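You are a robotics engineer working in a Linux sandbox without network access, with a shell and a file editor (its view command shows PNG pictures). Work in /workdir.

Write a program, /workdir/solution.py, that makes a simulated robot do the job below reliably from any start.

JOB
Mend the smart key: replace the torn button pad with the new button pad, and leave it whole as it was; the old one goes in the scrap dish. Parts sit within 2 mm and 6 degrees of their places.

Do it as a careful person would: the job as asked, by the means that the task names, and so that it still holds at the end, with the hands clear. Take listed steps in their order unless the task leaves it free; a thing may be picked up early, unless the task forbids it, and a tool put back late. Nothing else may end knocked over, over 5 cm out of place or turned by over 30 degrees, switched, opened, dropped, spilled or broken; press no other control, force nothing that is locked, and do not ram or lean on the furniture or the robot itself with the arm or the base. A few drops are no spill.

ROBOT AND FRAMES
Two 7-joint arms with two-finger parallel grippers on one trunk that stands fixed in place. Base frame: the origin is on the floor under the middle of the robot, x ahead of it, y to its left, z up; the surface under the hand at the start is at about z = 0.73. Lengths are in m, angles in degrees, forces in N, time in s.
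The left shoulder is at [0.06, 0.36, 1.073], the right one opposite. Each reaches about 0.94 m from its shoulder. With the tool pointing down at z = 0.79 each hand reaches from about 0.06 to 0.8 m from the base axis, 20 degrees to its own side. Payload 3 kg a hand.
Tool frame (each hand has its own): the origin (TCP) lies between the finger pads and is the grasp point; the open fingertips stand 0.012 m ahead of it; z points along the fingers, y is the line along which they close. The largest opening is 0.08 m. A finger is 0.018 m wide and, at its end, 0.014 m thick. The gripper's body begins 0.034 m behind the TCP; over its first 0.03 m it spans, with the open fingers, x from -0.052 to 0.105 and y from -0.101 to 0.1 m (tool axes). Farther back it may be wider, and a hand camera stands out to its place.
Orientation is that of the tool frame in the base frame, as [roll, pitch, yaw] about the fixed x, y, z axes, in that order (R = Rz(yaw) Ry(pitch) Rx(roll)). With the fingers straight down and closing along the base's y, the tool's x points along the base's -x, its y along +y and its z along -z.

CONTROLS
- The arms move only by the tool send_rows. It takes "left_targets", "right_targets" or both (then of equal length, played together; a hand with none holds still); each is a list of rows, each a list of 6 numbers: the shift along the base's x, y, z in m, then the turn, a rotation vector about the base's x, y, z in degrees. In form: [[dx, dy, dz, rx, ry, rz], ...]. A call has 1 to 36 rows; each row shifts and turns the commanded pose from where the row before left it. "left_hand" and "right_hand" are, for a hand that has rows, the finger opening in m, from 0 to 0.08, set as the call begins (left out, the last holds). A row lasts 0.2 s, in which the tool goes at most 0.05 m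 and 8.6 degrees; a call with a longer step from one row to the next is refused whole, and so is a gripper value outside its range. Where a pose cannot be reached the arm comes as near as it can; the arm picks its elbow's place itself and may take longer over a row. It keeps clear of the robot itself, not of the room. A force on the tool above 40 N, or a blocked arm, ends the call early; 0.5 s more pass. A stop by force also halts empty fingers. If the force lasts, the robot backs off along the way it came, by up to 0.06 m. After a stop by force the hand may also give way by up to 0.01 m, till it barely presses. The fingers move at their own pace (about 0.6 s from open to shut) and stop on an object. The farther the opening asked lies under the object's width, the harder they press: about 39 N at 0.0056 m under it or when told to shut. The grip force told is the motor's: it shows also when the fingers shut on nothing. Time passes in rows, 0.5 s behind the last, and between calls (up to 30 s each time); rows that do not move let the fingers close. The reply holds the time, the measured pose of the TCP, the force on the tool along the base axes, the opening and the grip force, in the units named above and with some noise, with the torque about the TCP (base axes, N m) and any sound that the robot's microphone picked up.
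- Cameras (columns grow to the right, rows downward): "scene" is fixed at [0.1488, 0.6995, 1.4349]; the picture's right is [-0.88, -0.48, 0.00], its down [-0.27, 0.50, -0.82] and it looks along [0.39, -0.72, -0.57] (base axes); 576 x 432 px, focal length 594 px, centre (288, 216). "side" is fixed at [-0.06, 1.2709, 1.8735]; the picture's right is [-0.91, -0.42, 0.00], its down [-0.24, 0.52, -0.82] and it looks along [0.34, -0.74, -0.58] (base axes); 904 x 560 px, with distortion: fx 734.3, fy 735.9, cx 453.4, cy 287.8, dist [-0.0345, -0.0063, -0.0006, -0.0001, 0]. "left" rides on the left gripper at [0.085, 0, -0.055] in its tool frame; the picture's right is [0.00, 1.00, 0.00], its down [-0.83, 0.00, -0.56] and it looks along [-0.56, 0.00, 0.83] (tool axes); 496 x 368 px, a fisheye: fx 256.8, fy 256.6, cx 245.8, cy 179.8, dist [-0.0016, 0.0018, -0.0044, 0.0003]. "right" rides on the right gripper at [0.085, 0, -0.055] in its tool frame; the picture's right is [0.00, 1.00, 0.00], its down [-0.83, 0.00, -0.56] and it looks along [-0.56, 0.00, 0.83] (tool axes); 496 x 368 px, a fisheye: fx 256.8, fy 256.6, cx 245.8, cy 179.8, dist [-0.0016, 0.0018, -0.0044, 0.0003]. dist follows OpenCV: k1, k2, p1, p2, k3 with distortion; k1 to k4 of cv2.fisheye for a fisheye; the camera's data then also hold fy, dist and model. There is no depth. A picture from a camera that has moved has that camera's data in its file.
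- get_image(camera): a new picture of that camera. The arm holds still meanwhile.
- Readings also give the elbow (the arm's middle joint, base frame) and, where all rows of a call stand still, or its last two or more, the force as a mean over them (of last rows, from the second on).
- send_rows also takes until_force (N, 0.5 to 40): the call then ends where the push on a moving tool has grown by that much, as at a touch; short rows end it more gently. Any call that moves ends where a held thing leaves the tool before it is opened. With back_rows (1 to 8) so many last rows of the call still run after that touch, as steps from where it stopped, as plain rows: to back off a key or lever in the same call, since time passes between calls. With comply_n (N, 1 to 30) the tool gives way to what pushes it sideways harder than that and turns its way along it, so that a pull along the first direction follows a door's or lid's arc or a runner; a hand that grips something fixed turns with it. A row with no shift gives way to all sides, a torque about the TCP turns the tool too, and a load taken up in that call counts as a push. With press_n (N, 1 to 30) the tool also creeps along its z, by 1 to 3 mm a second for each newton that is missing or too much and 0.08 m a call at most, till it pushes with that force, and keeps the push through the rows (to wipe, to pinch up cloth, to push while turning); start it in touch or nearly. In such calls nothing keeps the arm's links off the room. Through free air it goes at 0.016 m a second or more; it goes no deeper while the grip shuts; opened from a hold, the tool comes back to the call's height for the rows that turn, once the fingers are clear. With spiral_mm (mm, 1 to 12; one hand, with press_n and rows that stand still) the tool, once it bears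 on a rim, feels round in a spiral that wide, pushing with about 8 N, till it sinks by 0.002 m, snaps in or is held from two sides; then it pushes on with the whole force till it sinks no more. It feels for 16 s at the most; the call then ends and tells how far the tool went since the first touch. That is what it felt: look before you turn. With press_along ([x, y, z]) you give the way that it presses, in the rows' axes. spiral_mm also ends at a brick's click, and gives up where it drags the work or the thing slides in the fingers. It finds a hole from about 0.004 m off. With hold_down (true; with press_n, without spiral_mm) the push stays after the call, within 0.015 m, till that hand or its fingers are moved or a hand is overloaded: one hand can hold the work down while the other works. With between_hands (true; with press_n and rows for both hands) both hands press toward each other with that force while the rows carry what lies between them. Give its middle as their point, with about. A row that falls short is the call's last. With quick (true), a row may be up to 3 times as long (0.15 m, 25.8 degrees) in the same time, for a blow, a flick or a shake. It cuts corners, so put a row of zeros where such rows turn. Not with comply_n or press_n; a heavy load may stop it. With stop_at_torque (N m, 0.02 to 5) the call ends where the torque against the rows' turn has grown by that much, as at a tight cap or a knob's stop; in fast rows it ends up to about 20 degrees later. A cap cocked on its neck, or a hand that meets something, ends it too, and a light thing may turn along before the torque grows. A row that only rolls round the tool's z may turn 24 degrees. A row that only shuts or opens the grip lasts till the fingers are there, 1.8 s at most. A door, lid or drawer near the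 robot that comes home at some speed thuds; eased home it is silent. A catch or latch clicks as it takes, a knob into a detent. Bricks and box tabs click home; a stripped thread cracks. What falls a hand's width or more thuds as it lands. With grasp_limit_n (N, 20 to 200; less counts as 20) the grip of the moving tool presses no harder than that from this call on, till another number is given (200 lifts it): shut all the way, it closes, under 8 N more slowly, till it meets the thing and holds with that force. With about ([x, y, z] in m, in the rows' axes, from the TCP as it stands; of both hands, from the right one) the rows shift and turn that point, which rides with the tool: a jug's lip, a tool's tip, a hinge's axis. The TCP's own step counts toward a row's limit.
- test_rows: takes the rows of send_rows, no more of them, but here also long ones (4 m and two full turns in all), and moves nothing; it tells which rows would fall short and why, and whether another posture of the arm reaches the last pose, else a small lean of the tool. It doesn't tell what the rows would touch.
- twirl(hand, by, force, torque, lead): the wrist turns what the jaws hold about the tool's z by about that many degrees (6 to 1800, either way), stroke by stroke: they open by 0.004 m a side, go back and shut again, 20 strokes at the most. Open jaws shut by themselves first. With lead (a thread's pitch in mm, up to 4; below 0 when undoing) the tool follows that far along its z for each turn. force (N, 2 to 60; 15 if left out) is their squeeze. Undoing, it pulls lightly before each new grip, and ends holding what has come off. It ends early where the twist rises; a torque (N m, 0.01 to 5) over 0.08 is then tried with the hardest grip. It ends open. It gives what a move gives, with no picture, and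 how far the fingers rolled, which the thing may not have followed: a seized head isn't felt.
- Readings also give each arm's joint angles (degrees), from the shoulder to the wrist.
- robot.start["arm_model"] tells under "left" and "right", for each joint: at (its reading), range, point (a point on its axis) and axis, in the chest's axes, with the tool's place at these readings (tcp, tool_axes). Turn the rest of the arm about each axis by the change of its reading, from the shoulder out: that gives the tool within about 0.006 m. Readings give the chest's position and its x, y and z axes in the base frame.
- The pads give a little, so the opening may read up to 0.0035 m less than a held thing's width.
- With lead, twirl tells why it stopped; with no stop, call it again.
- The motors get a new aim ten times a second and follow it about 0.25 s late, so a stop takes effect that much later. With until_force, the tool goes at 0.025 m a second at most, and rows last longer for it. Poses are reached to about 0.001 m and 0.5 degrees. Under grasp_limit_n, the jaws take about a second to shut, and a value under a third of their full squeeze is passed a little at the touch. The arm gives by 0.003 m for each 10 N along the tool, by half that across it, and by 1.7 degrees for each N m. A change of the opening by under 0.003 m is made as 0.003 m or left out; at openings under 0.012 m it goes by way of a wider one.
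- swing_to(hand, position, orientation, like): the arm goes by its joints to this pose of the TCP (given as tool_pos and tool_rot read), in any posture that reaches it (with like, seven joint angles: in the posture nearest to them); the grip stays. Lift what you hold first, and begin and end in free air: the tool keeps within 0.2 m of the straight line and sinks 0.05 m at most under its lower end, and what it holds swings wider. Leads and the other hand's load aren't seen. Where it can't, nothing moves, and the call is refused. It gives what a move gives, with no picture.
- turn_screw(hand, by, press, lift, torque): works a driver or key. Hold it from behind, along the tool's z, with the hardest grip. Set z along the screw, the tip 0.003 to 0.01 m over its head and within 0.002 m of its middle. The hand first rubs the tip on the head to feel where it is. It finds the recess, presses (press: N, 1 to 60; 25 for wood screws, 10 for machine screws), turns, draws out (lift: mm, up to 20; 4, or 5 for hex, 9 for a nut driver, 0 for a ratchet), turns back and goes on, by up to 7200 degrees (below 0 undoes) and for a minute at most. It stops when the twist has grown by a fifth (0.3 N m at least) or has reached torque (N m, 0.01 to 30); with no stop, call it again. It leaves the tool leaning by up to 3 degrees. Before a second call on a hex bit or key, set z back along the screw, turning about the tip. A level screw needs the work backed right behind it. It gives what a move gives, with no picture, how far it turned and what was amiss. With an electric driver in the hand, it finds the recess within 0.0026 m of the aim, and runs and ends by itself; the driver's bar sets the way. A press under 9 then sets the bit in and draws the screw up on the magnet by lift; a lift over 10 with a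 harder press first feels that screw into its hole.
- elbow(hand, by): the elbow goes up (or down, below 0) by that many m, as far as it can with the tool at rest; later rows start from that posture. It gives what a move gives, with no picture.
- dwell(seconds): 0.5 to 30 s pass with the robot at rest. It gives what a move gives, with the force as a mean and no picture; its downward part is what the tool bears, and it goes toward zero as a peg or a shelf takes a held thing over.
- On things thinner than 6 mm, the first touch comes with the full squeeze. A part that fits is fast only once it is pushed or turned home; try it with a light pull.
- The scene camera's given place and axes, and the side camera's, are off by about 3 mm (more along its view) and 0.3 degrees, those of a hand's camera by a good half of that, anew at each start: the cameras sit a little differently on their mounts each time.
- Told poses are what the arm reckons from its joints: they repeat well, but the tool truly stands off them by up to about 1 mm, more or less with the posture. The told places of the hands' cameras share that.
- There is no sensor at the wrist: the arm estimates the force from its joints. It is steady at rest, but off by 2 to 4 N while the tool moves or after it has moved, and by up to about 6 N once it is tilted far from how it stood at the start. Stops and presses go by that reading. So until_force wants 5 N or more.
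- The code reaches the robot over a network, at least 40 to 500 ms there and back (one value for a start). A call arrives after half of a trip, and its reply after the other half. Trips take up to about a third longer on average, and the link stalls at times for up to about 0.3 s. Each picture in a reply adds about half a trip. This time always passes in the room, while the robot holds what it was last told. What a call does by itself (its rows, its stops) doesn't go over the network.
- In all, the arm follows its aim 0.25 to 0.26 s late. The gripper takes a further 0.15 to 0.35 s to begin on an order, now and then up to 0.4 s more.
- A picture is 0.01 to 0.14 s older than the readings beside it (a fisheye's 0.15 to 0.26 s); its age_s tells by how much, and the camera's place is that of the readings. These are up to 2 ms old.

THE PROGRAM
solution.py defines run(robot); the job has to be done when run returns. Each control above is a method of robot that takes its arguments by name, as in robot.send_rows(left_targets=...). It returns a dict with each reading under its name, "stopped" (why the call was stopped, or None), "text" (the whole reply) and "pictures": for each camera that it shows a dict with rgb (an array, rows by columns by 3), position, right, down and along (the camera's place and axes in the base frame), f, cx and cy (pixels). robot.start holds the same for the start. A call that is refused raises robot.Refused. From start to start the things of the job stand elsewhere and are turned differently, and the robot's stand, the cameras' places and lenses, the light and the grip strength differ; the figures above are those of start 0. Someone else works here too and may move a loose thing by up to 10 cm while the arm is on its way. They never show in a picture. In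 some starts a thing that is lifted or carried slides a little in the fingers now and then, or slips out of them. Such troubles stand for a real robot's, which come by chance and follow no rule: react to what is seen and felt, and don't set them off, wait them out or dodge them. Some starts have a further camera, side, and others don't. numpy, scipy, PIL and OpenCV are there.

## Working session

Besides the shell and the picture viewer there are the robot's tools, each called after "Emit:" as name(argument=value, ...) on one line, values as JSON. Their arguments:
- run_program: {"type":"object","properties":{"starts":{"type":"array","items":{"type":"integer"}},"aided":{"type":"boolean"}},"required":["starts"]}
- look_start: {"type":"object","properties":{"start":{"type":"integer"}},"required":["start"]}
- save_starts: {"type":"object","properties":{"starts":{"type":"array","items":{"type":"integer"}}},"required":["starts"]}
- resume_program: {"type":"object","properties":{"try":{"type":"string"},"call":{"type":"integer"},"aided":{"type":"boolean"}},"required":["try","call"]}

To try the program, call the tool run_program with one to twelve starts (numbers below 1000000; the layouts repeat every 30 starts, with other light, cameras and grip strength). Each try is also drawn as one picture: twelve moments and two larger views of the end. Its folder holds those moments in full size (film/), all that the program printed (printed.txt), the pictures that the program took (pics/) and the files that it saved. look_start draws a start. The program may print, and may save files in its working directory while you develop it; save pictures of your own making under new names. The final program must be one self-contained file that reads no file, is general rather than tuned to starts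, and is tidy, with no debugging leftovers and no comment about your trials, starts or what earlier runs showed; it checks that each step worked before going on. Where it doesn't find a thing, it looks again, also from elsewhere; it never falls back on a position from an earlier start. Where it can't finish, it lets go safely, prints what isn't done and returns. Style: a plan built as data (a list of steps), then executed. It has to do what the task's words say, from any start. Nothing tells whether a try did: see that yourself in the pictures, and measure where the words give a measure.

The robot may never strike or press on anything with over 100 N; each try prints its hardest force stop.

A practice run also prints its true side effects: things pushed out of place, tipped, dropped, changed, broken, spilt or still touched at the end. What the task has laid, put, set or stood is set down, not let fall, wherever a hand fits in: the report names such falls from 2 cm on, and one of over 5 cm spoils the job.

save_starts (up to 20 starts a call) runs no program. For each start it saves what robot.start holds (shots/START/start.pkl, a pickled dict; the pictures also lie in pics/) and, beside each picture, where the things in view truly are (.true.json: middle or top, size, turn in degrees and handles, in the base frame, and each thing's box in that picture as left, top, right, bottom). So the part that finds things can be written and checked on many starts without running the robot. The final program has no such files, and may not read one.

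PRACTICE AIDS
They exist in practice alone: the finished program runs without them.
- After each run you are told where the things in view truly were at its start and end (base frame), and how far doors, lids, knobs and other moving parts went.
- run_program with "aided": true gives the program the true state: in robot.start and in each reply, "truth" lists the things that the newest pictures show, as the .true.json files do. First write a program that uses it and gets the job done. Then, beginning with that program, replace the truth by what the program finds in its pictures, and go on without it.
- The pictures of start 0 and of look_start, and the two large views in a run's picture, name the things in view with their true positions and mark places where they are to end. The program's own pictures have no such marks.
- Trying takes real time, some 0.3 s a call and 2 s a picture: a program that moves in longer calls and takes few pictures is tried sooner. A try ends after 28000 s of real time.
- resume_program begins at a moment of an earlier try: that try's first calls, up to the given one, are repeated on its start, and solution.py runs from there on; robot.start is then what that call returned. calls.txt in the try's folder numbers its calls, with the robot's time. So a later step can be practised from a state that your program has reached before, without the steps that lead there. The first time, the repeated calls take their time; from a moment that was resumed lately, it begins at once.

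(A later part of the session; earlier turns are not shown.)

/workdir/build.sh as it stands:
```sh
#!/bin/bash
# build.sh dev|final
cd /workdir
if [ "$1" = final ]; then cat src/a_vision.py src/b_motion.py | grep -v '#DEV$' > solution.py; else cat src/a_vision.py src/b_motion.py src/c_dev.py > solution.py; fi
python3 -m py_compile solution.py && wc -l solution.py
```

View /workdir/runs/062_start90/film.png

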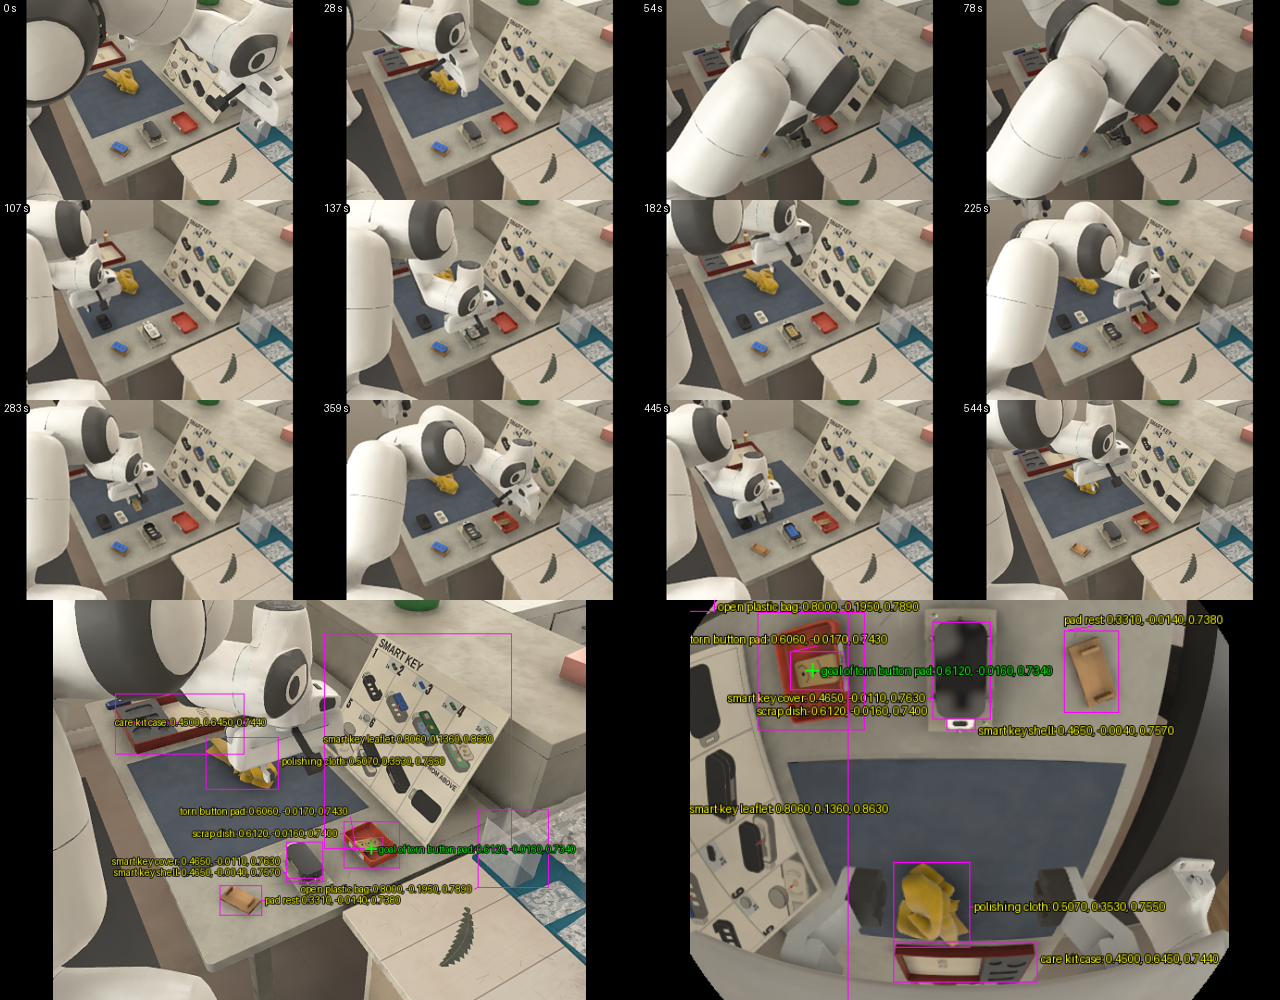

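```bash
cd /workdir && ls runs/062_start83 runs/062_start83/pics | head -30; head -c 1500 runs/062_start83/calls.txt; echo; grep -n -i -B6 -A6 'stop' runs/062_start83/calls.txt | cut -c1-220 | head -80
```

```text
runs/062_start83:
calls.txt
film
film.png
pics
printed.txt
solution.py

runs/062_start83/pics:
000_left.json
000_left.png
000_right.json
000_right.png
000_scene.json
000_scene.png
000_side.json
000_side.png
001_right.json
001_right.png
007_right.json
007_right.png
009_right.json
009_right.png
014_right.json
014_right.png
018_right.json
018_right.png
022_right.json
022_right.png
027_right.json
1 0.1 s get_image
2 1.4 s send_rows
3 4.1 s send_rows
4 6.3 s send_rows
5 7.3 s send_rows
6 7.4 s get_image
7 9.0 s send_rows
8 9.1 s get_image
9 13.5 s send_rows
10 15.8 s send_rows
11 16.6 s send_rows
12 16.7 s get_image
13 19.1 s send_rows
14 19.9 s send_rows
15 20.0 s get_image
16 22.3 s send_rows
17 25.7 s send_rows
18 25.8 s get_image
19 29.2 s send_rows
20 31.4 s send_rows
21 32.2 s send_rows
22 32.2 s get_image
23 34.0 s send_rows
24 35.5 s send_rows
25 36.3 s swing_to
26 37.9 s send_rows
27 39.3 s send_rows
28 40.3 s send_rows
29 41.3 s send_rows
30 42.3 s send_rows
31 43.3 s send_rows
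32 46.5 s send_rows
33 48.0 s send_rows
34 49.2 s swing_to
35 52.6 s send_rows
36 54.3 s send_rows
37 55.3 s send_rows
38 57.9 s send_rows
39 59.3 s send_rows
40 61.9 s send_rows
41 63.7 s send_rows
42 66.5 s send_rows
43 68.0 s send_rows
44 70.0 s send_rows
45 71.2 s send_rows
46 72.5 s send_rows
47 74.5 s send_rows
48 76.3 s send_rows
49 77.7 s send_rows
50 79.3 s send_rows
51 82.5 s send_rows
52 84.2 s send_rows
53 86.4 s send_rows
54 90.0 s send_rows
55 90.1 s get_image
56 93.5 s send_rows
57 95.7 s send_rows
58 96.5 s send_rows
59 96.6 s get_image
60 98.3 s send_rows
61 99.9 s send_rows
62 103.2 s swing_to
63 104.7 s send_rows
64 106.1 s send_rows
65 107.1 s send_rows
66 108.1 s send_rows
67 109.1 s send_rows
68 110.1 s send_rows
69 113.2 s send_rows
70 114.9 s send_rows
71 115.8 s swing_to
72 119.2 s send_rows
73 120.1 s send_rows
74 122.1 s send_rows
75 123.1 s send_rows
76 124.
```

```bash
cd /workdir && sed -n 36,110p runs/062_start83/calls.txt | tr '\n' ';'; echo; echo; sed -n 30,70p runs/062_start84/calls.txt | tr '\n' ';'; echo; echo;  sed -n 30,70p runs/062_start85/calls.txt | tr '\n' ';'; echo; ls runs/062_start90/pics | grep png | tr '\n' ' '; echo; grep -n get_image runs/062_start90/calls.txt | tr '\n' ';'
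```

```text
36 54.3 s send_rows;37 55.3 s send_rows;38 57.9 s send_rows;39 59.3 s send_rows;40 61.9 s send_rows;41 63.7 s send_rows;42 66.5 s send_rows;43 68.0 s send_rows;44 70.0 s send_rows;45 71.2 s send_rows;46 72.5 s send_rows;47 74.5 s send_rows;48 76.3 s send_rows;49 77.7 s send_rows;50 79.3 s send_rows;51 82.5 s send_rows;52 84.2 s send_rows;53 86.4 s send_rows;54 90.0 s send_rows;55 90.1 s get_image;56 93.5 s send_rows;57 95.7 s send_rows;58 96.5 s send_rows;59 96.6 s get_image;60 98.3 s send_rows;61 99.9 s send_rows;62 103.2 s swing_to;63 104.7 s send_rows;64 106.1 s send_rows;65 107.1 s send_rows;66 108.1 s send_rows;67 109.1 s send_rows;68 110.1 s send_rows;69 113.2 s send_rows;70 114.9 s send_rows;71 115.8 s swing_to;72 119.2 s send_rows;73 120.1 s send_rows;74 122.1 s send_rows;75 123.1 s send_rows;76 124.1 s send_rows;77 125.1 s send_rows;78 126.1 s send_rows;79 127.0 s send_rows;80 129.6 s send_rows;81 131.0 s send_rows;82 133.6 s send_rows;83 135.8 s send_rows;84 137.6 s send_rows;85 139.0 s send_rows;86 140.3 s send_rows;87 142.3 s send_rows;88 143.3 s send_rows;89 144.7 s send_rows;90 145.7 s send_rows;91 147.5 s send_rows;92 149.3 s send_rows;93 150.7 s send_rows;94 152.2 s send_rows;95 155.5 s send_rows;96 157.2 s send_rows;97 159.4 s send_rows;98 163.1 s send_rows;99 163.1 s get_image;100 166.6 s send_rows;101 168.8 s send_rows;102 169.6 s send_rows;103 169.6 s get_image;104 171.4 s send_rows;105 173.0 s send_rows;106 176.2 s swing_to;107 177.8 s send_rows;108 179.2 s send_rows;109 182.5 s send_rows;110 184.1 s send_rows;

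30 52.8 s send_rows;31 54.1 s send_rows;32 58.6 s send_rows;33 60.5 s send_rows;34 62.1 s swing_to;35 65.8 s send_rows;36 67.0 s send_rows;37 69.0 s send_rows;38 70.3 s send_rows;39 71.5 s send_rows;40 73.0 s send_rows;41 74.2 s send_rows;42 75.5 s send_rows;43 78.3 s send_rows;44 80.8 s send_rows;45 83.7 s send_rows;46 86.1 s send_rows;47 88.0 s send_rows;48 90.6 s send_rows;49 92.1 s send_rows;50 93.8 s send_rows;51 95.0 s send_rows;52 96.3 s send_rows;53 98.0 s send_rows;54 99.7 s send_rows;55 101.9 s send_rows;56 104.0 s send_rows;57 105.7 s send_rows;58 107.6 s send_rows;59 111.8 s send_rows;60 114.1 s send_rows;61 115.3 s send_rows;62 117.8 s send_rows;63 121.6 s send_rows;64 122.1 s get_image;65 125.9 s send_rows;66 128.4 s send_rows;67 129.4 s send_rows;68 129.8 s get_image;69 131.9 s send_rows;70 133.8 s send_rows;

30 45.7 s send_rows;31 47.1 s swing_to;32 50.5 s send_rows;33 51.6 s send_rows;34 52.6 s send_rows;35 54.4 s send_rows;36 55.4 s send_rows;37 58.0 s send_rows;38 59.5 s send_rows;39 62.1 s send_rows;40 64.1 s send_rows;41 66.7 s send_rows;42 68.5 s send_rows;43 69.9 s send_rows;44 71.4 s send_rows;45 72.4 s send_rows;46 73.4 s send_rows;47 74.4 s send_rows;48 76.3 s send_rows;49 78.1 s send_rows;50 79.5 s send_rows;51 81.1 s send_rows;52 84.2 s send_rows;53 85.6 s send_rows;54 88.0 s send_rows;55 91.0 s send_rows;56 92.2 s send_rows;57 93.4 s send_rows;58 95.3 s send_rows;59 98.5 s send_rows;60 100.3 s send_rows;61 102.0 s send_rows;62 103.4 s send_rows;63 104.4 s send_rows;64 105.2 s send_rows;65 105.4 s get_image;66 106.6 s send_rows;67 108.8 s send_rows;68 109.6 s send_rows;69 109.8 s get_image;70 110.9 s send_rows;
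000_left.png 000_right.png 000_scene.png 000_side.png 001_right.png 007_right.png 009_right.png 014_right.png 018_right.png 022_right.png 027_right.png 079_right.png 083_right.png 087_right.png 091_right.png 096_right.png 119_right.png 125_right.png 129_right.png 134_right.png 138_right.png 142_right.png 147_right.png 165_right.png 170_right.png 176_right.png 179_right.png 184_right.png 211_right.png 215_right.png 230_right.png 231_right.png 242_right.png 247_right.png 250_right.png 254_right.png 270_right.png 281_right.png 285_right.png 289_right.png 293_right.png 309_right.png 322_right.png 325_right.png 328_right.png 332_right.png 347_right.png 360_right.png 372_right.png 
1:1 0.1 s get_image;6:6 8.6 s get_image;8:8 10.5 s get_image;12:12 18.3 s get_image;15:15 22.1 s get_image;18:18 28.2 s get_image;22:22 35.2 s get_image;63:63 108.4 s get_image;67:67 112.7 s get_image;70:70 115.0 s get_image;73:73 121.2 s get_image;77:77 128.0 s get_image;97:97 159.2 s get_image;102:102 163.5 s get_image;106:106 167.6 s get_image;110:110 173.3 s get_image;114:114 179.1 s get_image;117:117 185.2 s get_image;121:121 192.0 s get_image;137:137 220.3 s get_image;141:141 226.1 s get_image;146:146 243.1 s get_image;149:149 249.2 s get_image;153:153 256.0 s get_image;177:177 300.7 s get_image;181:181 307.5 s get_image;195:195 333.2 s get_image;196:196 333.5 s get_image;206:206 346.7 s get_image;210:210 363.6 s get_image;213:213 369.6 s get_image;217:217 377.2 s get_image;231:231 400.8 s get_image;242:242 414.7 s get_image;246:246 418.8 s get_image;249:249 424.8 s get_image;253:253 431.6 s get_image;268:268 455.0 s get_image;280:280 470.1 s get_image;283:283 472.4 s get_image;286:286 478.4 s get_image;290:290 485.3 s get_image;304:304 509.8 s get_image;316:316 526.0 s get_image;328:328 541.9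 s get_image;
```

```bash
cd /workdir && cat src/c_dev.py | head -120; grep -n '#DEV' src/*.py | cut -c1-170
```

```text
import pickle, time
np.set_printoptions(precision=2, suppress=True, linewidth=200)
LOG = open("log.txt", "w")
def fmt(a):
    if isinstance(a, Fit): return fmt(a.pose) + "@%.2f" % a.support + (" " + a.shape.stance if a.shape and a.shape.stance != "face up" else "")
    if isinstance(a, np.ndarray) and a.shape == (4, 4):
        return str(np.r_[a[:3, 3], heading(a), as_six(inv(level(a)) @ a)[3:5]].round(1).tolist())
    if isinstance(a, np.ndarray): return str(a.round(2).tolist())
    if isinstance(a, (float, np.floating)): return "%.2f" % a
    if isinstance(a, list): return "[" + " ".join(map(fmt, a)) + "]"
    return str(a)
def log(*a):
    LOG.write(" ".join(map(fmt, a)) + "\n"); LOG.flush()
class spy:
    def __init__(s, robot):
        s.robot, s.n, s.seen = robot, 0, {}
        s.start = robot.start
        s.Refused = robot.Refused
        s.last = {k: v for k, v in robot.start.items() if k not in ("pictures", "arm_model")}
    def __getattr__(s, name):
        def call(**k):
            r = getattr(s.robot, name)(**k); s.n += 1
            s.last.update({a: b for a, b in r.items() if a != "pictures"})
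            if name == "get_image":
                c = k["camera"]; p = dict(r["pictures"][c])
                pickle.dump({"pic": p, "read": s.last, "side": c}, open("p%03d.pkl" % s.n, "wb"))
                out = []
                for t in r.get("truth", []):
                    n = t["name"].replace("smart key ", "").replace("button ", "")
                    if any(w in n for w in ("cover", "shell", "pad", "board", "carrier", "cell", "dish")) and "centre" in t:
                        v = [round(1000 * x) for x in t["centre"]] + [round(t.get("yaw", 0)), t.get("tilt", 0)]
                        if n not in s.seen or np.abs(np.subtract(v, s.seen[n])).max() > 1: out.append("%s%s" % (n, v)); s.seen[n] = v
                log("   #%d pic %s t%.0f" % (s.n, c, s.last["time"]), *out)
            elif name == "send_rows":
                h = "left" if "left_targets" in k else "right"; L = s.last
                st = (r["stopped"] or "")
                st = "TOUCH" if "force on the tool changed" in st else st
                log("      #%d %s n%d" % (s.n, h[0], len(k[h + "_targets"])), 1000 * np.array(L[h + "_tool_pos"]), "F", L[h + "_ft_force"], "g %.1f/%.0f" % (1000 * L[h + "_finger_gap"], L[h + "_grip_force"]), st, r.get("heard", ""))
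            else:
                log("      #%d" % s.n, name, r["text"][:300].replace("\n", " | "))
            return r
        return call
def post_mortem(job):
    job.work.look()
    job.work.robot.get_image(camera="scene")
src/b_motion.py:100:        log("posture", self.side, self.readings[f"{self.side}_joint angles"])  #DEV
src/b_motion.py:133:            log("mount", self.side, found.pose[:3, 3] - MOUNT[:3, 3], found.support)  #DEV
src/b_motion.py:239:        log("close", shape.name, found)  #DEV
src/b_motion.py:242:            log("stance", found)  #DEV
src/b_motion.py:245:            log("leaning", leaning)  #DEV
src/b_motion.py:266:            log("search", shape.name, found)  #DEV
src/b_motion.py:310:                log("spot", self.spot)  #DEV
src/b_motion.py:317:        log("shell", shape.name, found)  #DEV
src/b_motion.py:332:            log("seated", name, fits[-1], off)  #DEV
src/b_motion.py:349:        log("under", window[1] / plate[1], blue - red, tinted(around, BOARD.tint).sum())  #DEV
src/b_motion.py:363:        log("hold", shape.name, "firm", as_six(inv(expected) @ firm.pose), firm.support, "loose", slid, loose.support)  #DEV
src/b_motion.py:419:            log("bite", name, (inv(on_top) @ arm.pose)[:3, 3], least)  #DEV
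src/b_motion.py:453:            log("handover", aide.gap, as_six(inv(taking) @ aide.pose), aide.force, work.force)  #DEV
src/b_motion.py:512:        log("set down", shape.name, self.work.pose @ self.hold, goal)  #DEV
src/b_motion.py:527:            log("insert", name, as_six(inv(home) @ arm.pose @ self.hold))  #DEV
src/b_motion.py:548:        log("joints", aide.readings["left_joint angles"], aide.readings["right_joint angles"])  #DEV
src/b_motion.py:569:            log("pull", work.pose[2, 3] - key[2, 3], work.force - work_idle, aide.force - aide_idle, self.latched)  #DEV
src/b_motion.py:609:            log("key", found)  #DEV
src/b_motion.py:628:            log("loop", front, back)  #DEV
src/b_motion.py:645:                    log("wide", shape.name, found)  #DEV
src/b_motion.py:681:        log("gauge", name, above)  #DEV
src/b_motion.py:712:        log("in dish", inv(self.places[DISH.name]) @ found.pose)  #DEV
src/b_motion.py:723:        log("dish", found)  #DEV
src/b_motion.py:761:                log("press", arm.pose[2, 3] - on_top[2, 3], arm.force - idle, self.latched)  #DEV
src/b_motion.py:797:    log("==", title)  #DEV
src/b_motion.py:804:            log("!!", trouble)  #DEV
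src/b_motion.py:811:    robot = spy(robot)  #DEV
src/b_motion.py:818:            post_mortem(job)  #DEV
```

```bash
cd /workdir && cp solution.py final_v7.py && ./build.sh dev && cat dg.sh lg.sh
```

```text
1205 solution.py
#!/bin/bash
# digest: dg.sh RUN [pattern]
for d in $(ls -d /workdir/runs/$1_start* | sort -t t -k4 -n); do echo "--- $(basename $d)"; grep -E "${2:-^(!!|search|leaning)}" $d/log.txt | cut -c1-${3:-170}; done
#!/bin/bash
# lg.sh RUNDIR [from-pattern] : log without the motion lines
sed -n "/${2:-== find the key}/,\$p" /workdir/runs/$1/log.txt | grep -vE "^      #|^spot|^   #[0-9]+ pic (right|left) t[0-9]+$" | cut -c1-${3:-160}
```

Emit:
run_program(starts=[83,84,87,90], aided=true)

```text
start 83: the program ran to its end; ended at 389 s after 263 calls; force stops 0; side effects: none; picture: runs/063_start83/film.png
truly, at the start (base frame, m): new button pad middle [0.433, -0.01, 0.747], turned -60.0 degrees; smart key cover middle [0.515, -0.01, 0.763], turned -90.0 degrees; scrap top [0.654, -0.002, 0.734], turned -105.0 degrees; polishing cloth middle [0.557, 0.353, 0.755], its own corners [[0.514, 0.328, 0.748], [0.568, 0.255, 0.733], [0.61, 0.352, 0.733], [0.494, 0.466, 0.733]], 22% lying open; smart key shell middle [0.515, -0.003, 0.757], turned -90.0 degrees; pad rest middle [0.433, -0.01, 0.738], turned -60.0 degrees; scrap dish middle [0.654, -0.002, 0.74], turned -105.0 degrees; smart key leaflet middle [0.861, 0.124, 0.863], turned -89.0 degrees
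truly, at the end (base frame, m): new button pad middle [0.515, -0.01, 0.755], turned -90.0 degrees; smart key cover middle [0.515, -0.01, 0.763], turned -90.0 degrees; torn button pad middle [0.653, -0.002, 0.737], turned 165.0 degrees; scrap top [0.655, -0.002, 0.734], turned -105.0 degrees; smart key shell middle [0.515, -0.004, 0.757], turned -90.0 degrees; pad rest middle [0.434, -0.01, 0.738], turned -60.0 degrees; scrap dish middle [0.655, -0.002, 0.74], turned -105.0 degrees; care kit case middle [0.5, 0.645, 0.744], turned -90.0 degrees; polishing cloth middle [0.557, 0.353, 0.755], its own corners [[0.514, 0.328, 0.748], [0.568, 0.255, 0.733], [0.61, 0.352, 0.733], [0.494, 0.466, 0.733]], 22% lying open; smart key leaflet middle [0.861, 0.124, 0.863], turned -89.0 degrees; open plastic bag middle [0.85, -0.195, 0.789]
The key is mended.

start 84: the program ran to its end; ended at 541 s after 315 calls; force stops 3, the hardest at 54 N; side effects: sk cover is still touched; picture: runs/063_start84/film.png
truly, at the start (base frame, m): new button pad middle [0.503, -0.146, 0.747], turned -88.0 degrees; smart key cover middle [0.565, -0.11, 0.763], turned -90.0 degrees; scrap top [0.66, -0.11, 0.734], turned -115.0 degrees; polishing cloth middle [0.607, 0.253, 0.755], its own corners [[0.564, 0.228, 0.748], [0.618, 0.155, 0.733], [0.66, 0.252, 0.733], [0.544, 0.366, 0.733]], 22% lying open; smart key shell middle [0.565, -0.103, 0.757], turned -90.0 degrees; pad rest middle [0.503, -0.146, 0.738], turned -88.0 degrees; scrap dish middle [0.66, -0.11, 0.74], turned -115.0 degrees
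truly, at the end (base frame, m): new button pad middle [0.503, -0.146, 0.747], turned -88.0 degrees; smart key circuit board middle [0.564, -0.109, 0.761], turned -91.0 degrees; cell carrier middle [0.564, -0.109, 0.763], turned -91.0 degrees; large coin cell middle [0.564, -0.123, 0.765], turned -91.0 degrees; smart key cover middle [0.572, -0.04, 0.781], turned -86.0 degrees; scrap top [0.66, -0.11, 0.734], turned -115.0 degrees; smart key shell middle [0.565, -0.103, 0.757], turned -91.0 degrees; scrap dish middle [0.66, -0.11, 0.74], turned -115.0 degrees; pad rest middle [0.503, -0.146, 0.738], turned -88.0 degrees; polishing cloth middle [0.607, 0.253, 0.755], its own corners [[0.564, 0.228, 0.748], [0.618, 0.155, 0.733], [0.66, 0.252, 0.733], [0.544, 0.366, 0.733]], 22% lying open; smart key leaflet middle [0.91, 0.039, 0.863], turned -89.0 degrees; open plastic bag middle [0.9, -0.295, 0.789]
pull the cover off: the cover does not come off
pull the cover off: stopped in row 6 (left hand): the force on the tool passed its limit at 40 N (the readings are from after the stop); the commanded pose is now the measured one
pull the cover off: stopped in row 1 (left hand): the force on the tool passed its limit at 40 N (the readings are from after the stop); the commanded pose is now the measured one
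lay the cover on the mat: there is no room on the mat for the cover
lay the cover on the mat: the fingers do not get down beside the cover
lay the cover on the mat: stopped in row 3 (left hand): the arm was blocked (hand on something outside); the commanded pose is now the measured one
lay the cover on the mat: the fingers do not get down beside the cover
lay the cover on the mat: the fingers do not get down beside the cover
lay the cover on the mat: the fingers do not get down beside the cover
lay the cover on the mat: the fingers do not get down beside the cover
lay the cover on the mat: the fingers do not get down beside the cover
Not done: lay the cover on the mat; see how the cell's carrier sits; lay the board and the carrier with its cell on the mat; see how the torn pad sits; put the torn pad in the scrap dish; see that the shell is empty; seat the new pad; seat the board and the carrier; seat the cover; press the cover home; take the hand away

start 87: the program ran to its end; ended at 739 s after 381 calls; force stops 1, the hardest at 40 N; side effects: none; picture: runs/063_start87/film.png
truly, at the start (base frame, m): new button pad middle [0.409, 0.029, 0.747], turned -92.0 degrees; smart key cover middle [0.465, 0.04, 0.763], turned -90.0 degrees; scrap top [0.584, 0.057, 0.734], turned -148.0 degrees; smart key leaflet middle [0.797, 0.215, 0.863], turned -90.0 degrees; open plastic bag middle [0.8, -0.145, 0.789]; polishing cloth middle [0.507, 0.403, 0.755], its own corners [[0.464, 0.378, 0.748], [0.518, 0.305, 0.733], [0.56, 0.402, 0.733], [0.444, 0.516, 0.733]], 22% lying open; small plastic bag middle [0.808, -0.252, 0.744]; small plastic bag middle [0.813, -0.335, 0.744]; scrap dish middle [0.584, 0.057, 0.74], turned -148.0 degrees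; smart key shell middle [0.465, 0.047, 0.757], turned -90.0 degrees; yellow screwdriver middle [0.795, -0.457, 0.75], turned 92.0 degrees; work board middle [0.938, -0.322, 0.736], turned 89.0 degrees; blue screwdriver middle [0.836, -0.455, 0.749], turned 98.0 degrees; bag of spare parts middle [1.0, -0.172, 0.772]
truly, at the end (base frame, m): new button pad middle [0.465, 0.041, 0.755], turned -91.0 degrees; smart key cover middle [0.465, 0.041, 0.763], turned -91.0 degrees; torn button pad middle [0.583, 0.058, 0.737], turned -148.0 degrees; scrap top [0.584, 0.057, 0.734], turned -148.0 degrees; smart key shell middle [0.465, 0.047, 0.757], turned -91.0 degrees; pad rest middle [0.408, 0.029, 0.738], turned -92.0 degrees; scrap dish middle [0.584, 0.057, 0.74], turned -148.0 degrees; polishing cloth middle [0.507, 0.403, 0.755], its own corners [[0.464, 0.378, 0.748], [0.518, 0.305, 0.733], [0.56, 0.402, 0.733], [0.444, 0.516, 0.733]], 22% lying open; care kit case middle [0.45, 0.695, 0.744], turned -90.0 degrees; smart key leaflet middle [0.797, 0.215, 0.863], turned -90.0 degrees; open plastic bag middle [0.8, -0.145, 0.789]
pull the cover off: stopped in row 5 (left hand): the force on the tool passed its limit at 40 N (the readings are from after the stop); the commanded pose is now the measured one
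put the torn pad in the scrap dish: stopped in row 2 (right hand): the held thing left the tool; the commanded pose is now the measured one
seat the new pad: stopped in row 6 (right hand): the held thing left the tool; the commanded pose is now the measured one
seat the new pad: stopped in row 4 (right hand): the held thing left the tool; the commanded pose is now the measured one
The key is mended.

start 90: the program ran to its end; ended at 916 s after 546 calls; force stops 0; side effects: none; picture: runs/063_start90/film.png
truly, at the start (base frame, m): new button pad middle [0.331, -0.014, 0.747], turned -62.0 degrees; smart key cover middle [0.465, -0.01, 0.763], turned -90.0 degrees; scrap top [0.607, -0.016, 0.734], turned -87.0 degrees; polishing cloth middle [0.507, 0.353, 0.755], its own corners [[0.464, 0.328, 0.748], [0.518, 0.255, 0.733], [0.56, 0.352, 0.733], [0.444, 0.466, 0.733]], 22% lying open; smart key shell middle [0.465, -0.003, 0.757], turned -90.0 degrees; open plastic bag middle [0.8, -0.195, 0.789]; small plastic bag middle [0.808, -0.302, 0.744]; small plastic bag middle [0.813, -0.385, 0.744]; scrap dish middle [0.607, -0.016, 0.74], turned -87.0 degrees; smart key leaflet middle [0.806, 0.136, 0.863], turned -91.0 degrees; pad rest middle [0.331, -0.014, 0.738], turned -62.0 degrees; yellow screwdriver middle [0.795, -0.507, 0.75], turned 92.0 degrees; blue screwdriver middle [0.836, -0.505, 0.749], turned 98.0 degrees
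truly, at the end (base frame, m): new button pad middle [0.465, -0.01, 0.755], turned -90.0 degrees; smart key cover middle [0.465, -0.01, 0.763], turned -90.0 degrees; torn button pad middle [0.607, -0.017, 0.737], turned -177.0 degrees; scrap top [0.608, -0.016, 0.734], turned -87.0 degrees; smart key shell middle [0.465, -0.004, 0.757], turned -90.0 degrees; pad rest middle [0.331, -0.014, 0.738], turned -62.0 degrees; scrap dish middle [0.608, -0.016, 0.74], turned -87.0 degrees; care kit case middle [0.45, 0.645, 0.744], turned -90.0 degrees; polishing cloth middle [0.507, 0.353, 0.755], its own corners [[0.464, 0.328, 0.748], [0.518, 0.255, 0.733], [0.56, 0.352, 0.733], [0.444, 0.466, 0.733]], 22% lying open; smart key leaflet middle [0.806, 0.136, 0.863], turned -91.0 degrees; open plastic bag middle [0.8, -0.195, 0.789]
pull the cover off: the cover does not come off
pull the cover off: the cover does not come off
lay the board and the carrier with its cell on the mat: stopped in row 6 (right hand): the held thing left the tool; the commanded pose is now the measured one
put the torn pad in the scrap dish: stopped in row 5 (right hand): the held thing left the tool; the commanded pose is now the measured one
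seat the new pad: stopped in row 9 (right hand): the held thing left the tool; the commanded pose is now the measured one
The key is mended.
```

```bash
cd /workdir && sed -n '/== pull the cover/,$p' runs/063_start84/log.txt | cut -c1-200 | head -190
```

```text
== pull the cover off
      #16 r n8 [565.4, -59.6, 1020.0] F [0.00 0.40 -1.00] g 60.1/0  
      #17 r n14 [399.6, -39.9, 1020.0] F [1.30 -0.30 -0.50] g 79.9/0  
   #18 pic right t32
spot [419.0, 48.1, 731.8, 90.1, 0.0, 0.0]
      #19 r n14 [565.6, -59.5, 1019.9] F [0.70 0.90 0.90] g 60.1/0  
      #20 r n8 [564.7, -59.7, 797.2] F [-0.50 0.30 -1.60] g 60.1/0  
      #21 r n1 [564.7, -59.7, 797.5] F [-0.60 0.30 -1.70] g 60.1/0  
   #22 pic right t40
seated key [565.2, -109.7, 770.7, 90.0, -0.0, 0.0]@0.97 [-0.11, 0.14, -0.11, -0.05, 0.02, -0.07]
      #23 r n5 [563.9, -59.6, 914.8] F [0.60 0.20 -1.20] g 60.1/0  
      #24 r n5 [565.8, -101.4, 915.1] F [0.10 0.60 -0.30] g 52.1/0  
      #25 swing_to time: 45.6 | left_tool_pos: [0.4004, 0.5189, 1.0203] | left_tool_rot: [179.8, 0.0, 134.9] | left_ft_force: [0.9, -0.4, 0.7] | left_torque: [-0.21, -0.18, 0.11] | left_finger_gap: 0.
posture right [-28.30 21.80 52.00 130.30 18.40 27.40 -85.80]
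      #26 r n4 [565.2, -101.1, 810.0] F [-0.20 -0.80 -0.50] g 52.1/0  
      #27 r n4 [565.4, -101.4, 775.3] F [0.80 1.30 1.30] g 52.1/0  
      #28 l n17 [565.3, 18.6, 1020.3] F [-0.90 0.10 -0.10] g 35.6/0  
      #29 l n5 [565.6, 17.5, 910.6] F [0.00 1.20 0.50] g 35.6/0  
      #30 swing_to time: 56.9 | left_tool_pos: [0.566, 0.0176, 0.9108] | left_tool_rot: [-179.6, 35.1, 90.2] | left_ft_force: [-0.4, 1.0, -0.1] | left_torque: [-0.34, -0.33, -0.13] | left_finger_gap: 
posture left [31.50 19.70 -1.40 121.20 60.00 35.70 -108.90]
      #31 l n14 [564.2, -44.4, 774.1] F [0.20 -0.20 0.70] g 35.6/0  
      #32 l n2 [564.6, -44.9, 774.4] F [0.00 -0.90 -0.10] g 35.6/0  
      #33 l n2 [565.2, -44.4, 774.2] F [-0.20 -0.30 -0.20] g 35.6/0  
      #34 l n2 [565.3, -44.5, 774.2] F [-0.70 -0.20 -0.10] g 35.6/0  
      #35 l n6 [565.4, -50.9, 765.6] F [-0.50 0.50 1.00] g 35.6/0  
      #36 l n2 [564.4, -51.0, 764.5] F [0.10 0.40 1.20] g 35.6/0  
      #37 l n2 [565.6, -51.7, 764.7] F [-0.30 0.80 0.70] g 35.6/0  
      #38 l n2 [565.4, -50.8, 764.7] F [-0.30 1.00 0.50] g 35.6/0  
      #39 l n2 [565.3, -51.8, 764.6] F [-0.20 1.40 0.40] g 35.6/0  
      #40 l n2 [565.3, -51.8, 764.6] F [-0.20 1.50 0.40] g 35.6/0  
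      #41 l n8 [564.4, -50.9, 764.6] F [0.30 1.10 0.70] g 24.8/21  
joints [33.10 42.80 5.10 107.20 72.70 25.00 -119.60] [-16.70 41.40 38.60 127.60 9.60 11.30 -86.20]
      #42 l n4 [565.7, -52.3, 764.3] F [-4.30 18.00 7.70] g 25.1/20  
      #43 r n8 [564.9, -100.8, 776.1] F [1.20 -0.80 2.60] g 41.6/21  pop
      #44 r n5 [564.9, -100.9, 775.1] F [0.70 -0.40 -0.30] g 49.8/0  snap
      #45 r n8 [564.9, -100.6, 775.3] F [1.30 -1.80 -0.50] g 41.6/21  
      #46 r n6 [564.7, -102.2, 785.7] F [1.20 -4.40 -5.80] g 41.6/22  
pull 14.94 [0.3, -4.3, -4.4] [-3.4, 8.1, 9.5] True
      #47 l n4 [565.1, -56.5, 766.4] F [1.50 3.90 4.40] g 25.1/21  
      #48 l n4 [564.9, -56.1, 766.9] F [2.40 2.80 2.70] g 25.1/21  
      #49 r n5 [563.9, -101.3, 786.4] F [0.50 -0.10 -0.40] g 46.9/0  
      #50 r n2 [564.6, -101.4, 796.4] F [0.50 1.00 0.60] g 46.9/0  
      #51 l n4 [564.4, -53.6, 764.7] F [0.80 -2.80 1.00] g 25.1/21  
      #52 l n2 [565.2, -50.6, 764.1] F [-0.30 -2.10 -0.10] g 25.1/21  
      #53 l n5 [565.8, -49.7, 763.8] F [0.20 0.70 0.50] g 36.3/0  
      #54 l n6 [565.0, -24.8, 820.2] F [-0.60 0.40 -0.20] g 36.3/0  
      #55 l n4 [564.9, 17.4, 910.5] F [0.30 0.80 -0.30] g 36.3/0  
      #56 l n5 [564.7, 17.5, 1020.9] F [0.70 0.90 0.50] g 36.3/0  
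      #57 l n17 [400.1, 520.0, 1020.8] F [1.10 -0.70 0.10] g 79.9/0  
!! the cover does not come off
      #58 r n5 [565.0, -101.1, 796.3] F [0.20 1.70 -0.80] g 51.8/0  
      #59 r n8 [564.7, -100.7, 1020.8] F [1.10 0.30 0.40] g 51.8/0  
      #60 r n15 [400.1, -41.0, 1020.4] F [-1.40 -0.20 -0.90] g 79.9/0  
   #61 pic right t118
spot [417.0, 48.1, 731.8, 90.0, 0.0, 0.0]
      #62 r n14 [565.4, -58.7, 1020.0] F [0.10 -0.20 0.40] g 59.7/0  
      #63 r n8 [565.2, -59.8, 796.9] F [0.40 -0.50 0.20] g 59.7/0  
      #64 r n1 [565.1, -59.8, 796.9] F [0.40 -0.50 0.10] g 59.7/0  
   #65 pic right t126
seated key [564.3, -109.3, 770.4, 89.8, -0.0, -0.1]@0.92 [0.48, 0.84, -0.36, -0.01, -0.08, -0.25]
      #66 r n5 [564.7, -60.0, 915.9] F [0.10 1.00 -0.60] g 59.7/0  
      #67 r n5 [564.6, -100.3, 915.8] F [0.70 -0.60 -0.20] g 51.8/0  
      #68 swing_to time: 133.9 | left_tool_pos: [0.4004, 0.5197, 1.0208] | left_tool_rot: [-179.5, -0.1, 135.1] | left_ft_force: [0.7, -0.1, 0.7] | left_torque: [-0.09, -0.15, 0.05] | left_finger_gap:
posture right [-28.10 21.30 52.10 130.70 18.70 27.20 -85.50]
      #69 r n5 [564.4, -100.2, 810.3] F [0.90 -1.30 -0.20] g 51.8/0  
      #70 r n4 [564.5, -101.5, 774.8] F [1.70 1.70 -0.30] g 51.8/0  
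      #71 r n2 [564.5, -101.5, 775.0] F [1.80 1.70 -0.40] g 51.8/0  
      #72 r n2 [564.6, -100.4, 776.1] F [0.60 -0.60 -0.10] g 51.8/0  
      #73 r n2 [563.9, -100.6, 775.0] F [0.30 -0.80 -0.30] g 51.8/0  
      #74 r n2 [564.6, -100.3, 774.9] F [0.20 -0.50 -1.40] g 51.8/0  
      #75 l n17 [565.0, 16.9, 1020.2] F [-0.30 2.00 0.70] g 36.0/0  
      #76 l n5 [564.5, 18.4, 911.4] F [-0.20 0.70 1.30] g 36.0/0  
      #77 swing_to time: 150.4 | left_tool_pos: [0.5648, 0.0187, 0.9117] | left_tool_rot: [179.9, 35.0, 90.0] | left_ft_force: [0.4, 0.4, -0.5] | left_torque: [-0.29, -0.24, -0.22] | left_finger_gap: 
posture left [31.90 19.30 -1.70 121.70 60.40 35.30 -109.30]
      #78 l n14 [564.6, -44.0, 775.2] F [-0.70 0.80 0.50] g 36.0/0  
      #79 l n7 [563.9, -50.7, 764.3] F [-0.50 0.30 1.50] g 36.0/0  
      #80 l n2 [565.5, -51.1, 764.2] F [-0.60 0.60 1.20] g 36.0/0  
      #81 l n2 [564.3, -51.4, 765.6] F [-0.50 0.50 0.70] g 36.0/0  
      #82 l n2 [564.7, -50.4, 765.2] F [-1.00 1.40 0.70] g 36.0/0  
      #83 l n2 [564.9, -50.3, 764.1] F [-0.30 1.60 1.00] g 36.0/0  
      #84 l n2 [563.9, -50.8, 765.4] F [0.20 1.50 0.20] g 36.0/0  
      #85 l n8 [564.0, -50.9, 765.4] F [-0.10 1.20 0.50] g 24.8/21  
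joints [32.30 42.70 5.80 107.20 70.60 25.20 -118.70] [-16.50 41.50 38.50 127.60 9.60 11.40 -86.30]
      #86 l n4 [565.8, -53.1, 764.8] F [-4.10 19.20 7.30] g 24.8/21  
      #87 r n8 [564.8, -99.9, 775.4] F [4.70 0.70 -0.50] g 41.6/21  
      #88 r n8 [564.8, -99.9, 775.4] F [4.80 0.80 -0.60] g 41.6/21  
      #89 r n6 [564.8, -101.1, 784.3] F [0.50 1.40 1.20] g 41.6/21 stopped in row 6 (left hand): the force on the tool passed its limit at 40 N (the readings are from after the stop); the commanded po
      #90 r n5 [564.8, -100.9, 783.6] F [1.00 1.20 0.30] g 46.9/0  
      #91 r n2 [564.6, -101.0, 794.6] F [1.20 -0.60 -0.30] g 46.9/0  
      #92 l n5 [563.7, -51.4, 764.8] F [0.40 -2.30 -0.30] g 25.1/20  
      #93 l n2 [565.0, -51.2, 764.7] F [-0.40 -2.50 -0.10] g 25.1/21  
      #94 l n5 [565.5, -49.9, 764.8] F [-0.10 0.20 -0.30] g 36.3/0  
      #95 l n6 [563.8, -25.4, 819.8] F [0.10 0.40 0.40] g 36.3/0  
      #96 l n4 [564.4, 18.3, 911.3] F [0.20 0.30 -0.10] g 36.3/0  
      #97 l n5 [564.9, 18.6, 1020.0] F [0.60 0.00 0.40] g 36.3/0  
      #98 l n17 [400.4, 519.2, 1019.4] F [0.80 -0.50 0.50] g 79.9/0  
!! stopped in row 6 (left hand): the force on the tool passed its limit at 40 N (the readings are from after the stop); the commanded pose is now the measured one
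      #99 r n5 [564.7, -101.7, 795.1] F [0.20 -0.40 1.10] g 51.8/0  
      #100 r n8 [564.0, -101.2, 1019.5] F [0.50 0.90 -0.90] g 51.8/0  
      #101 r n15 [400.4, -39.6, 1019.4] F [-0.90 0.10 0.90] g 79.9/0  
   #102 pic right t202
spot [418.9, 47.2, 731.8, 89.8, 0.0, 0.0]
      #103 r n14 [564.5, -59.5, 1019.6] F [-0.30 0.20 -1.30] g 59.7/0  
      #104 r n8 [564.7, -59.7, 796.3] F [0.10 -0.20 -0.30] g 59.7/0  
      #105 r n1 [564.6, -59.5, 796.5] F [0.00 0.00 -0.30] g 59.7/0  
   #106 pic right t210
seated key [564.2, -109.2, 770.4, 90.4, 0.0, -0.1]@0.91 [0.04, 0.09, -0.36, 0.05, -0.09, 0.57]
      #107 r n5 [564.6, -59.9, 916.1] F [0.20 0.80 -2.00] g 59.7/0  
      #108 r n5 [564.6, -100.5, 916.5] F [1.60 -0.60 -0.80] g 51.8/0  
      #109 swing_to time: 218.1 | left_tool_pos: [0.4003, 0.5193, 1.0194] | left_tool_rot: [-179.5, 0.1, 134.9] | left_ft_force: [0.7, -0.4, -0.1] | left_torque: [-0.01, -0.07, 0.21] | left_finger_gap
posture right [-28.30 21.40 52.10 130.50 19.50 27.60 -87.10]
      #110 r n5 [565.1, -101.1, 810.3] F [0.40 1.80 -0.10] g 51.8/0  
      #111 r n4 [563.8, -100.4, 775.1] F [0.90 -0.30 0.40] g 51.8/0  
      #112 r n2 [563.9, -100.5, 775.3] F [1.00 -0.20 0.30] g 51.8/0  
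      #113 l n17 [563.4, 18.1, 1020.0] F [0.40 0.90 0.80] g 36.3/0  
      #114 l n5 [563.6, 18.0, 910.8] F [-0.20 1.20 0.10] g 36.3/0  
      #115 swing_to time: 230.9 | left_tool_pos: [0.5639, 0.018, 0.9109] | left_tool_rot: [-180.0, 34.8, 90.3] | left_ft_force: [-0.7, 0.6, 0.2] | left_torque: [-0.18, -0.32, -0.09] | left_finger_gap:
posture left [31.60 19.30 -1.20 121.80 60.10 35.00 -108.80]
      #116 l n14 [563.2, -44.6, 773.7] F [-0.30 1.70 1.30] g 36.3/0  
      #117 l n2 [564.4, -44.2, 774.9] F [-0.30 0.80 0.60] g 36.3/0  
      #118 l n2 [563.9, -43.2, 775.0] F [0.10 0.80 1.10] g 36.3/0  
      #119 l n2 [564.3, -44.1, 774.8] F [0.20 0.90 0.90] g 36.3/0  
      #120 l n7 [562.8, -49.8, 764.4] F [0.80 0.60 1.60] g 36.3/0  
      #121 l n2 [563.7, -51.0, 764.8] F [0.20 0.40 1.10] g 36.3/0  
      #122 l n8 [563.6, -51.1, 765.0] F [0.40 0.90 1.40] g 24.8/22  
joints [33.00 42.70 5.30 107.30 72.40 24.90 -119.10] [-16.40 41.30 38.50 127.70 10.10 11.60 -87.10]
      #123 l n4 [565.4, -52.8, 764.7] F [-4.80 18.30 8.90] g 25.1/21  
      #124 r n8 [565.0, -99.8, 775.8] F [4.80 1.40 0.20] g 41.6/21  
      #125 r n8 [565.0, -99.8, 775.8] F [4.70 1.50 -0.10] g 41.6/21  
      #126 r n6 [564.1, -100.8, 787.8] F [-0.30 0.70 -1.50] g 41.6/21  pop
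pull 17.04 [-0.5, 0.6, -0.9] [-3.6, 14.7, 7.2] False
      #127 l n4 [564.6, -53.1, 764.5] F [2.20 4.60 1.50] g 25.1/22  
      #128 l n4 [564.7, -53.0, 764.5] F [2.00 2.90 1.40] g 25.1/21  
      #129 l n3 [564.1, -52.7, 764.7] F [4.40 0.10 1.00] g 25.1/21  
      #130 l n2 [564.1, -51.3, 764.6] F [4.00 -1.70 0.80] g 25.1/21  
      #131 l n5 [564.0, -51.7, 765.1] F [-0.10 0.60 -0.40] g 35.3/1 stopped in row 1 (left hand): the force on the tool passed its limit at 40 N (the readings are from after the stop); the commanded p
!! stopped in row 1 (left hand): the force on the tool passed its limit at 40 N (the readings are from after the stop); the commanded pose is now the measured one
      #132 r n4 [563.9, -100.8, 800.0] F [1.00 -0.40 0.80] g 41.6/21  
      #133 r n9 [570.9, -36.2, 802.6] F [2.50 0.00 -1.30] g 41.9/21 stopped in row 7 (right hand): the force on the tool passed its limit at 54 N (the readings are from after the stop) (hand on the ot
      #134 r n21 [571.1, -35.9, 800.8] F [0.70 -0.10 0.10] g 41.6/21 TOUCH 
      #135 r n5 [571.2, -35.8, 801.0] F [1.60 -0.70 0.50] g 46.9/0  
      #136 r n5 [571.3, -35.9, 801.0] F [2.30 -0.40 1.60] g 51.8/0  
== lay the cover on the mat
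      #137 r n8 [570.7, -35.7, 891.6] F [1.40 0.50 -0.20] g 51.8/0  
      #138 r n15 [570.8, -36.0, 891.6] F [1.50 0.30 0.20] g 79.9/0  
   #139 pic right t276 circuit board[564, -109, 761, -91, 0] cell carrier[564, -109, 763, -91, 0] large coin cell[564, -123, 765, -91, 0] cover[572, -40, 781, -86, 13]
      #140 r n5 [570.8, -36.0, 891.6] F [1.30 0.50 0.20] g 79.9/0  
      #141 r n15 [570.9, -36.0, 891.6] F [1.30 0.40 0.00] g 79.9/0  
   #142 pic right t278
      #143 r n5 [570.8, -36.0, 891.6] F [1.10 0.00 0.10] g 79.9/0  
      #144 r n15 [570.8, -36.0, 891.6] F [1.30 0.30 0.30] g 79.9/0  
   #145 pic right t281
      #146 r n5 [570.9, -36.0, 891.6] F [1.20 0.30 0.20] g 79.9/0  
      #147 r n15 [570.0, -36.7, 892.5] F [1.50 -0.10 0.50] g 79.9/0  
   #148 pic right t284
      #149 r n5 [570.0, -36.5, 892.5] F [1.40 -0.20 0.40] g 79.9/0  
      #150 r n15 [569.5, -42.2, 903.0] F [0.10 0.50 -0.10] g 79.9/0  
   #151 pic right t287
      #152 r n5 [569.5, -42.1, 902.9] F [0.20 0.50 -0.10] g 79.9/0  
      #153 r n14 [569.5, -42.1, 903.0] F [0.30 0.60 0.00] g 79.9/0  
   #154 pic right t289
!! there is no room on the mat for the cover
      #155 r n5 [569.5, -42.1, 903.0] F [0.10 0.80 0.00] g 79.9/0  
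      #156 r n5 [569.5, -42.1, 903.0] F [0.20 0.70 -0.30] g 79.9/0  
      #157 r n14 [569.5, -42.1, 903.0] F [0.00 0.70 0.00] g 79.9/0  
   #158 pic right t294
      #159 r n5 [569.5, -42.1, 903.0] F [0.20 0.60 -0.20] g 79.9/0  
      #160 r n14 [569.5, -42.1, 903.0] F [0.20 0.60 -0.10] g 79.9/0  
   #161 pic right t297
      #162 r n5 [569.5, -42.1, 903.0] F [0.10 0.70 -0.20] g 79.9/0  
      #163 r n14 [569.5, -42.1, 903.0] F [0.00 0.60 -0.10] g 79.9/0  
   #164 pic right t299
      #165 r n5 [569.5, -42.1, 903.0] F [0.20 0.60 -0.20] g 79.9/0  
      #166 r n14 [399.7, -199.0, 1019.6] F [0.20 0.40 -0.50] g 79.9/0  
   #167 pic right t304
spot [419.2, 47.8, 731.8, 90.4, 0.0, 0.0]
      #168 r n14 [564.0, -58.9, 1019.7] F [0.80 0.00 0.00] g 59.7/0  
      #169 r n8 [564.4, -59.4, 972.8] F [-0.10 1.00 -0.50] g 59.7/0  
      #170 r n1 [564.2, -59.1, 973.0] F [0.00 1.10 -0.50] g 59.7/0  
   #171 pic right t311
close cover [568.5, -109.4, 766.5, 89.1, -0.1, 0.9]@0.47
stance [568.5, -109.4, 766.5, 89.1, -0.1, 0.9]@0.47
leaning [561.8, -107.1, 742.0, 89.0, -36.5, -6.2]@0.91
      #172 r n14 [563.7, -65.1, 972.6] F [-0.30 0.30 -0.20] g 59.7/0  
      #173 r n13 [563.8, -65.0, 972.6] F [-0.40 0.70 -0.40] g 59.7/0  
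      #174 r n1 [563.8, -65.0, 972.6] F [-0.20 0.60 -0.20] g 59.7/0  
   #175 pic right t321
search cover [578.6, -2.1, 769.7, 89.8, -3.1, -57.9]@0.66
      #176 r n5 [563.8, -65.0, 972.6] F [-0.40 0.60 -0.20] g 59.7/0  
      #177 r n7 [563.8, -65.0, 972.6] F [-0.40 0.40 -0.20] g 59.7/0  
```

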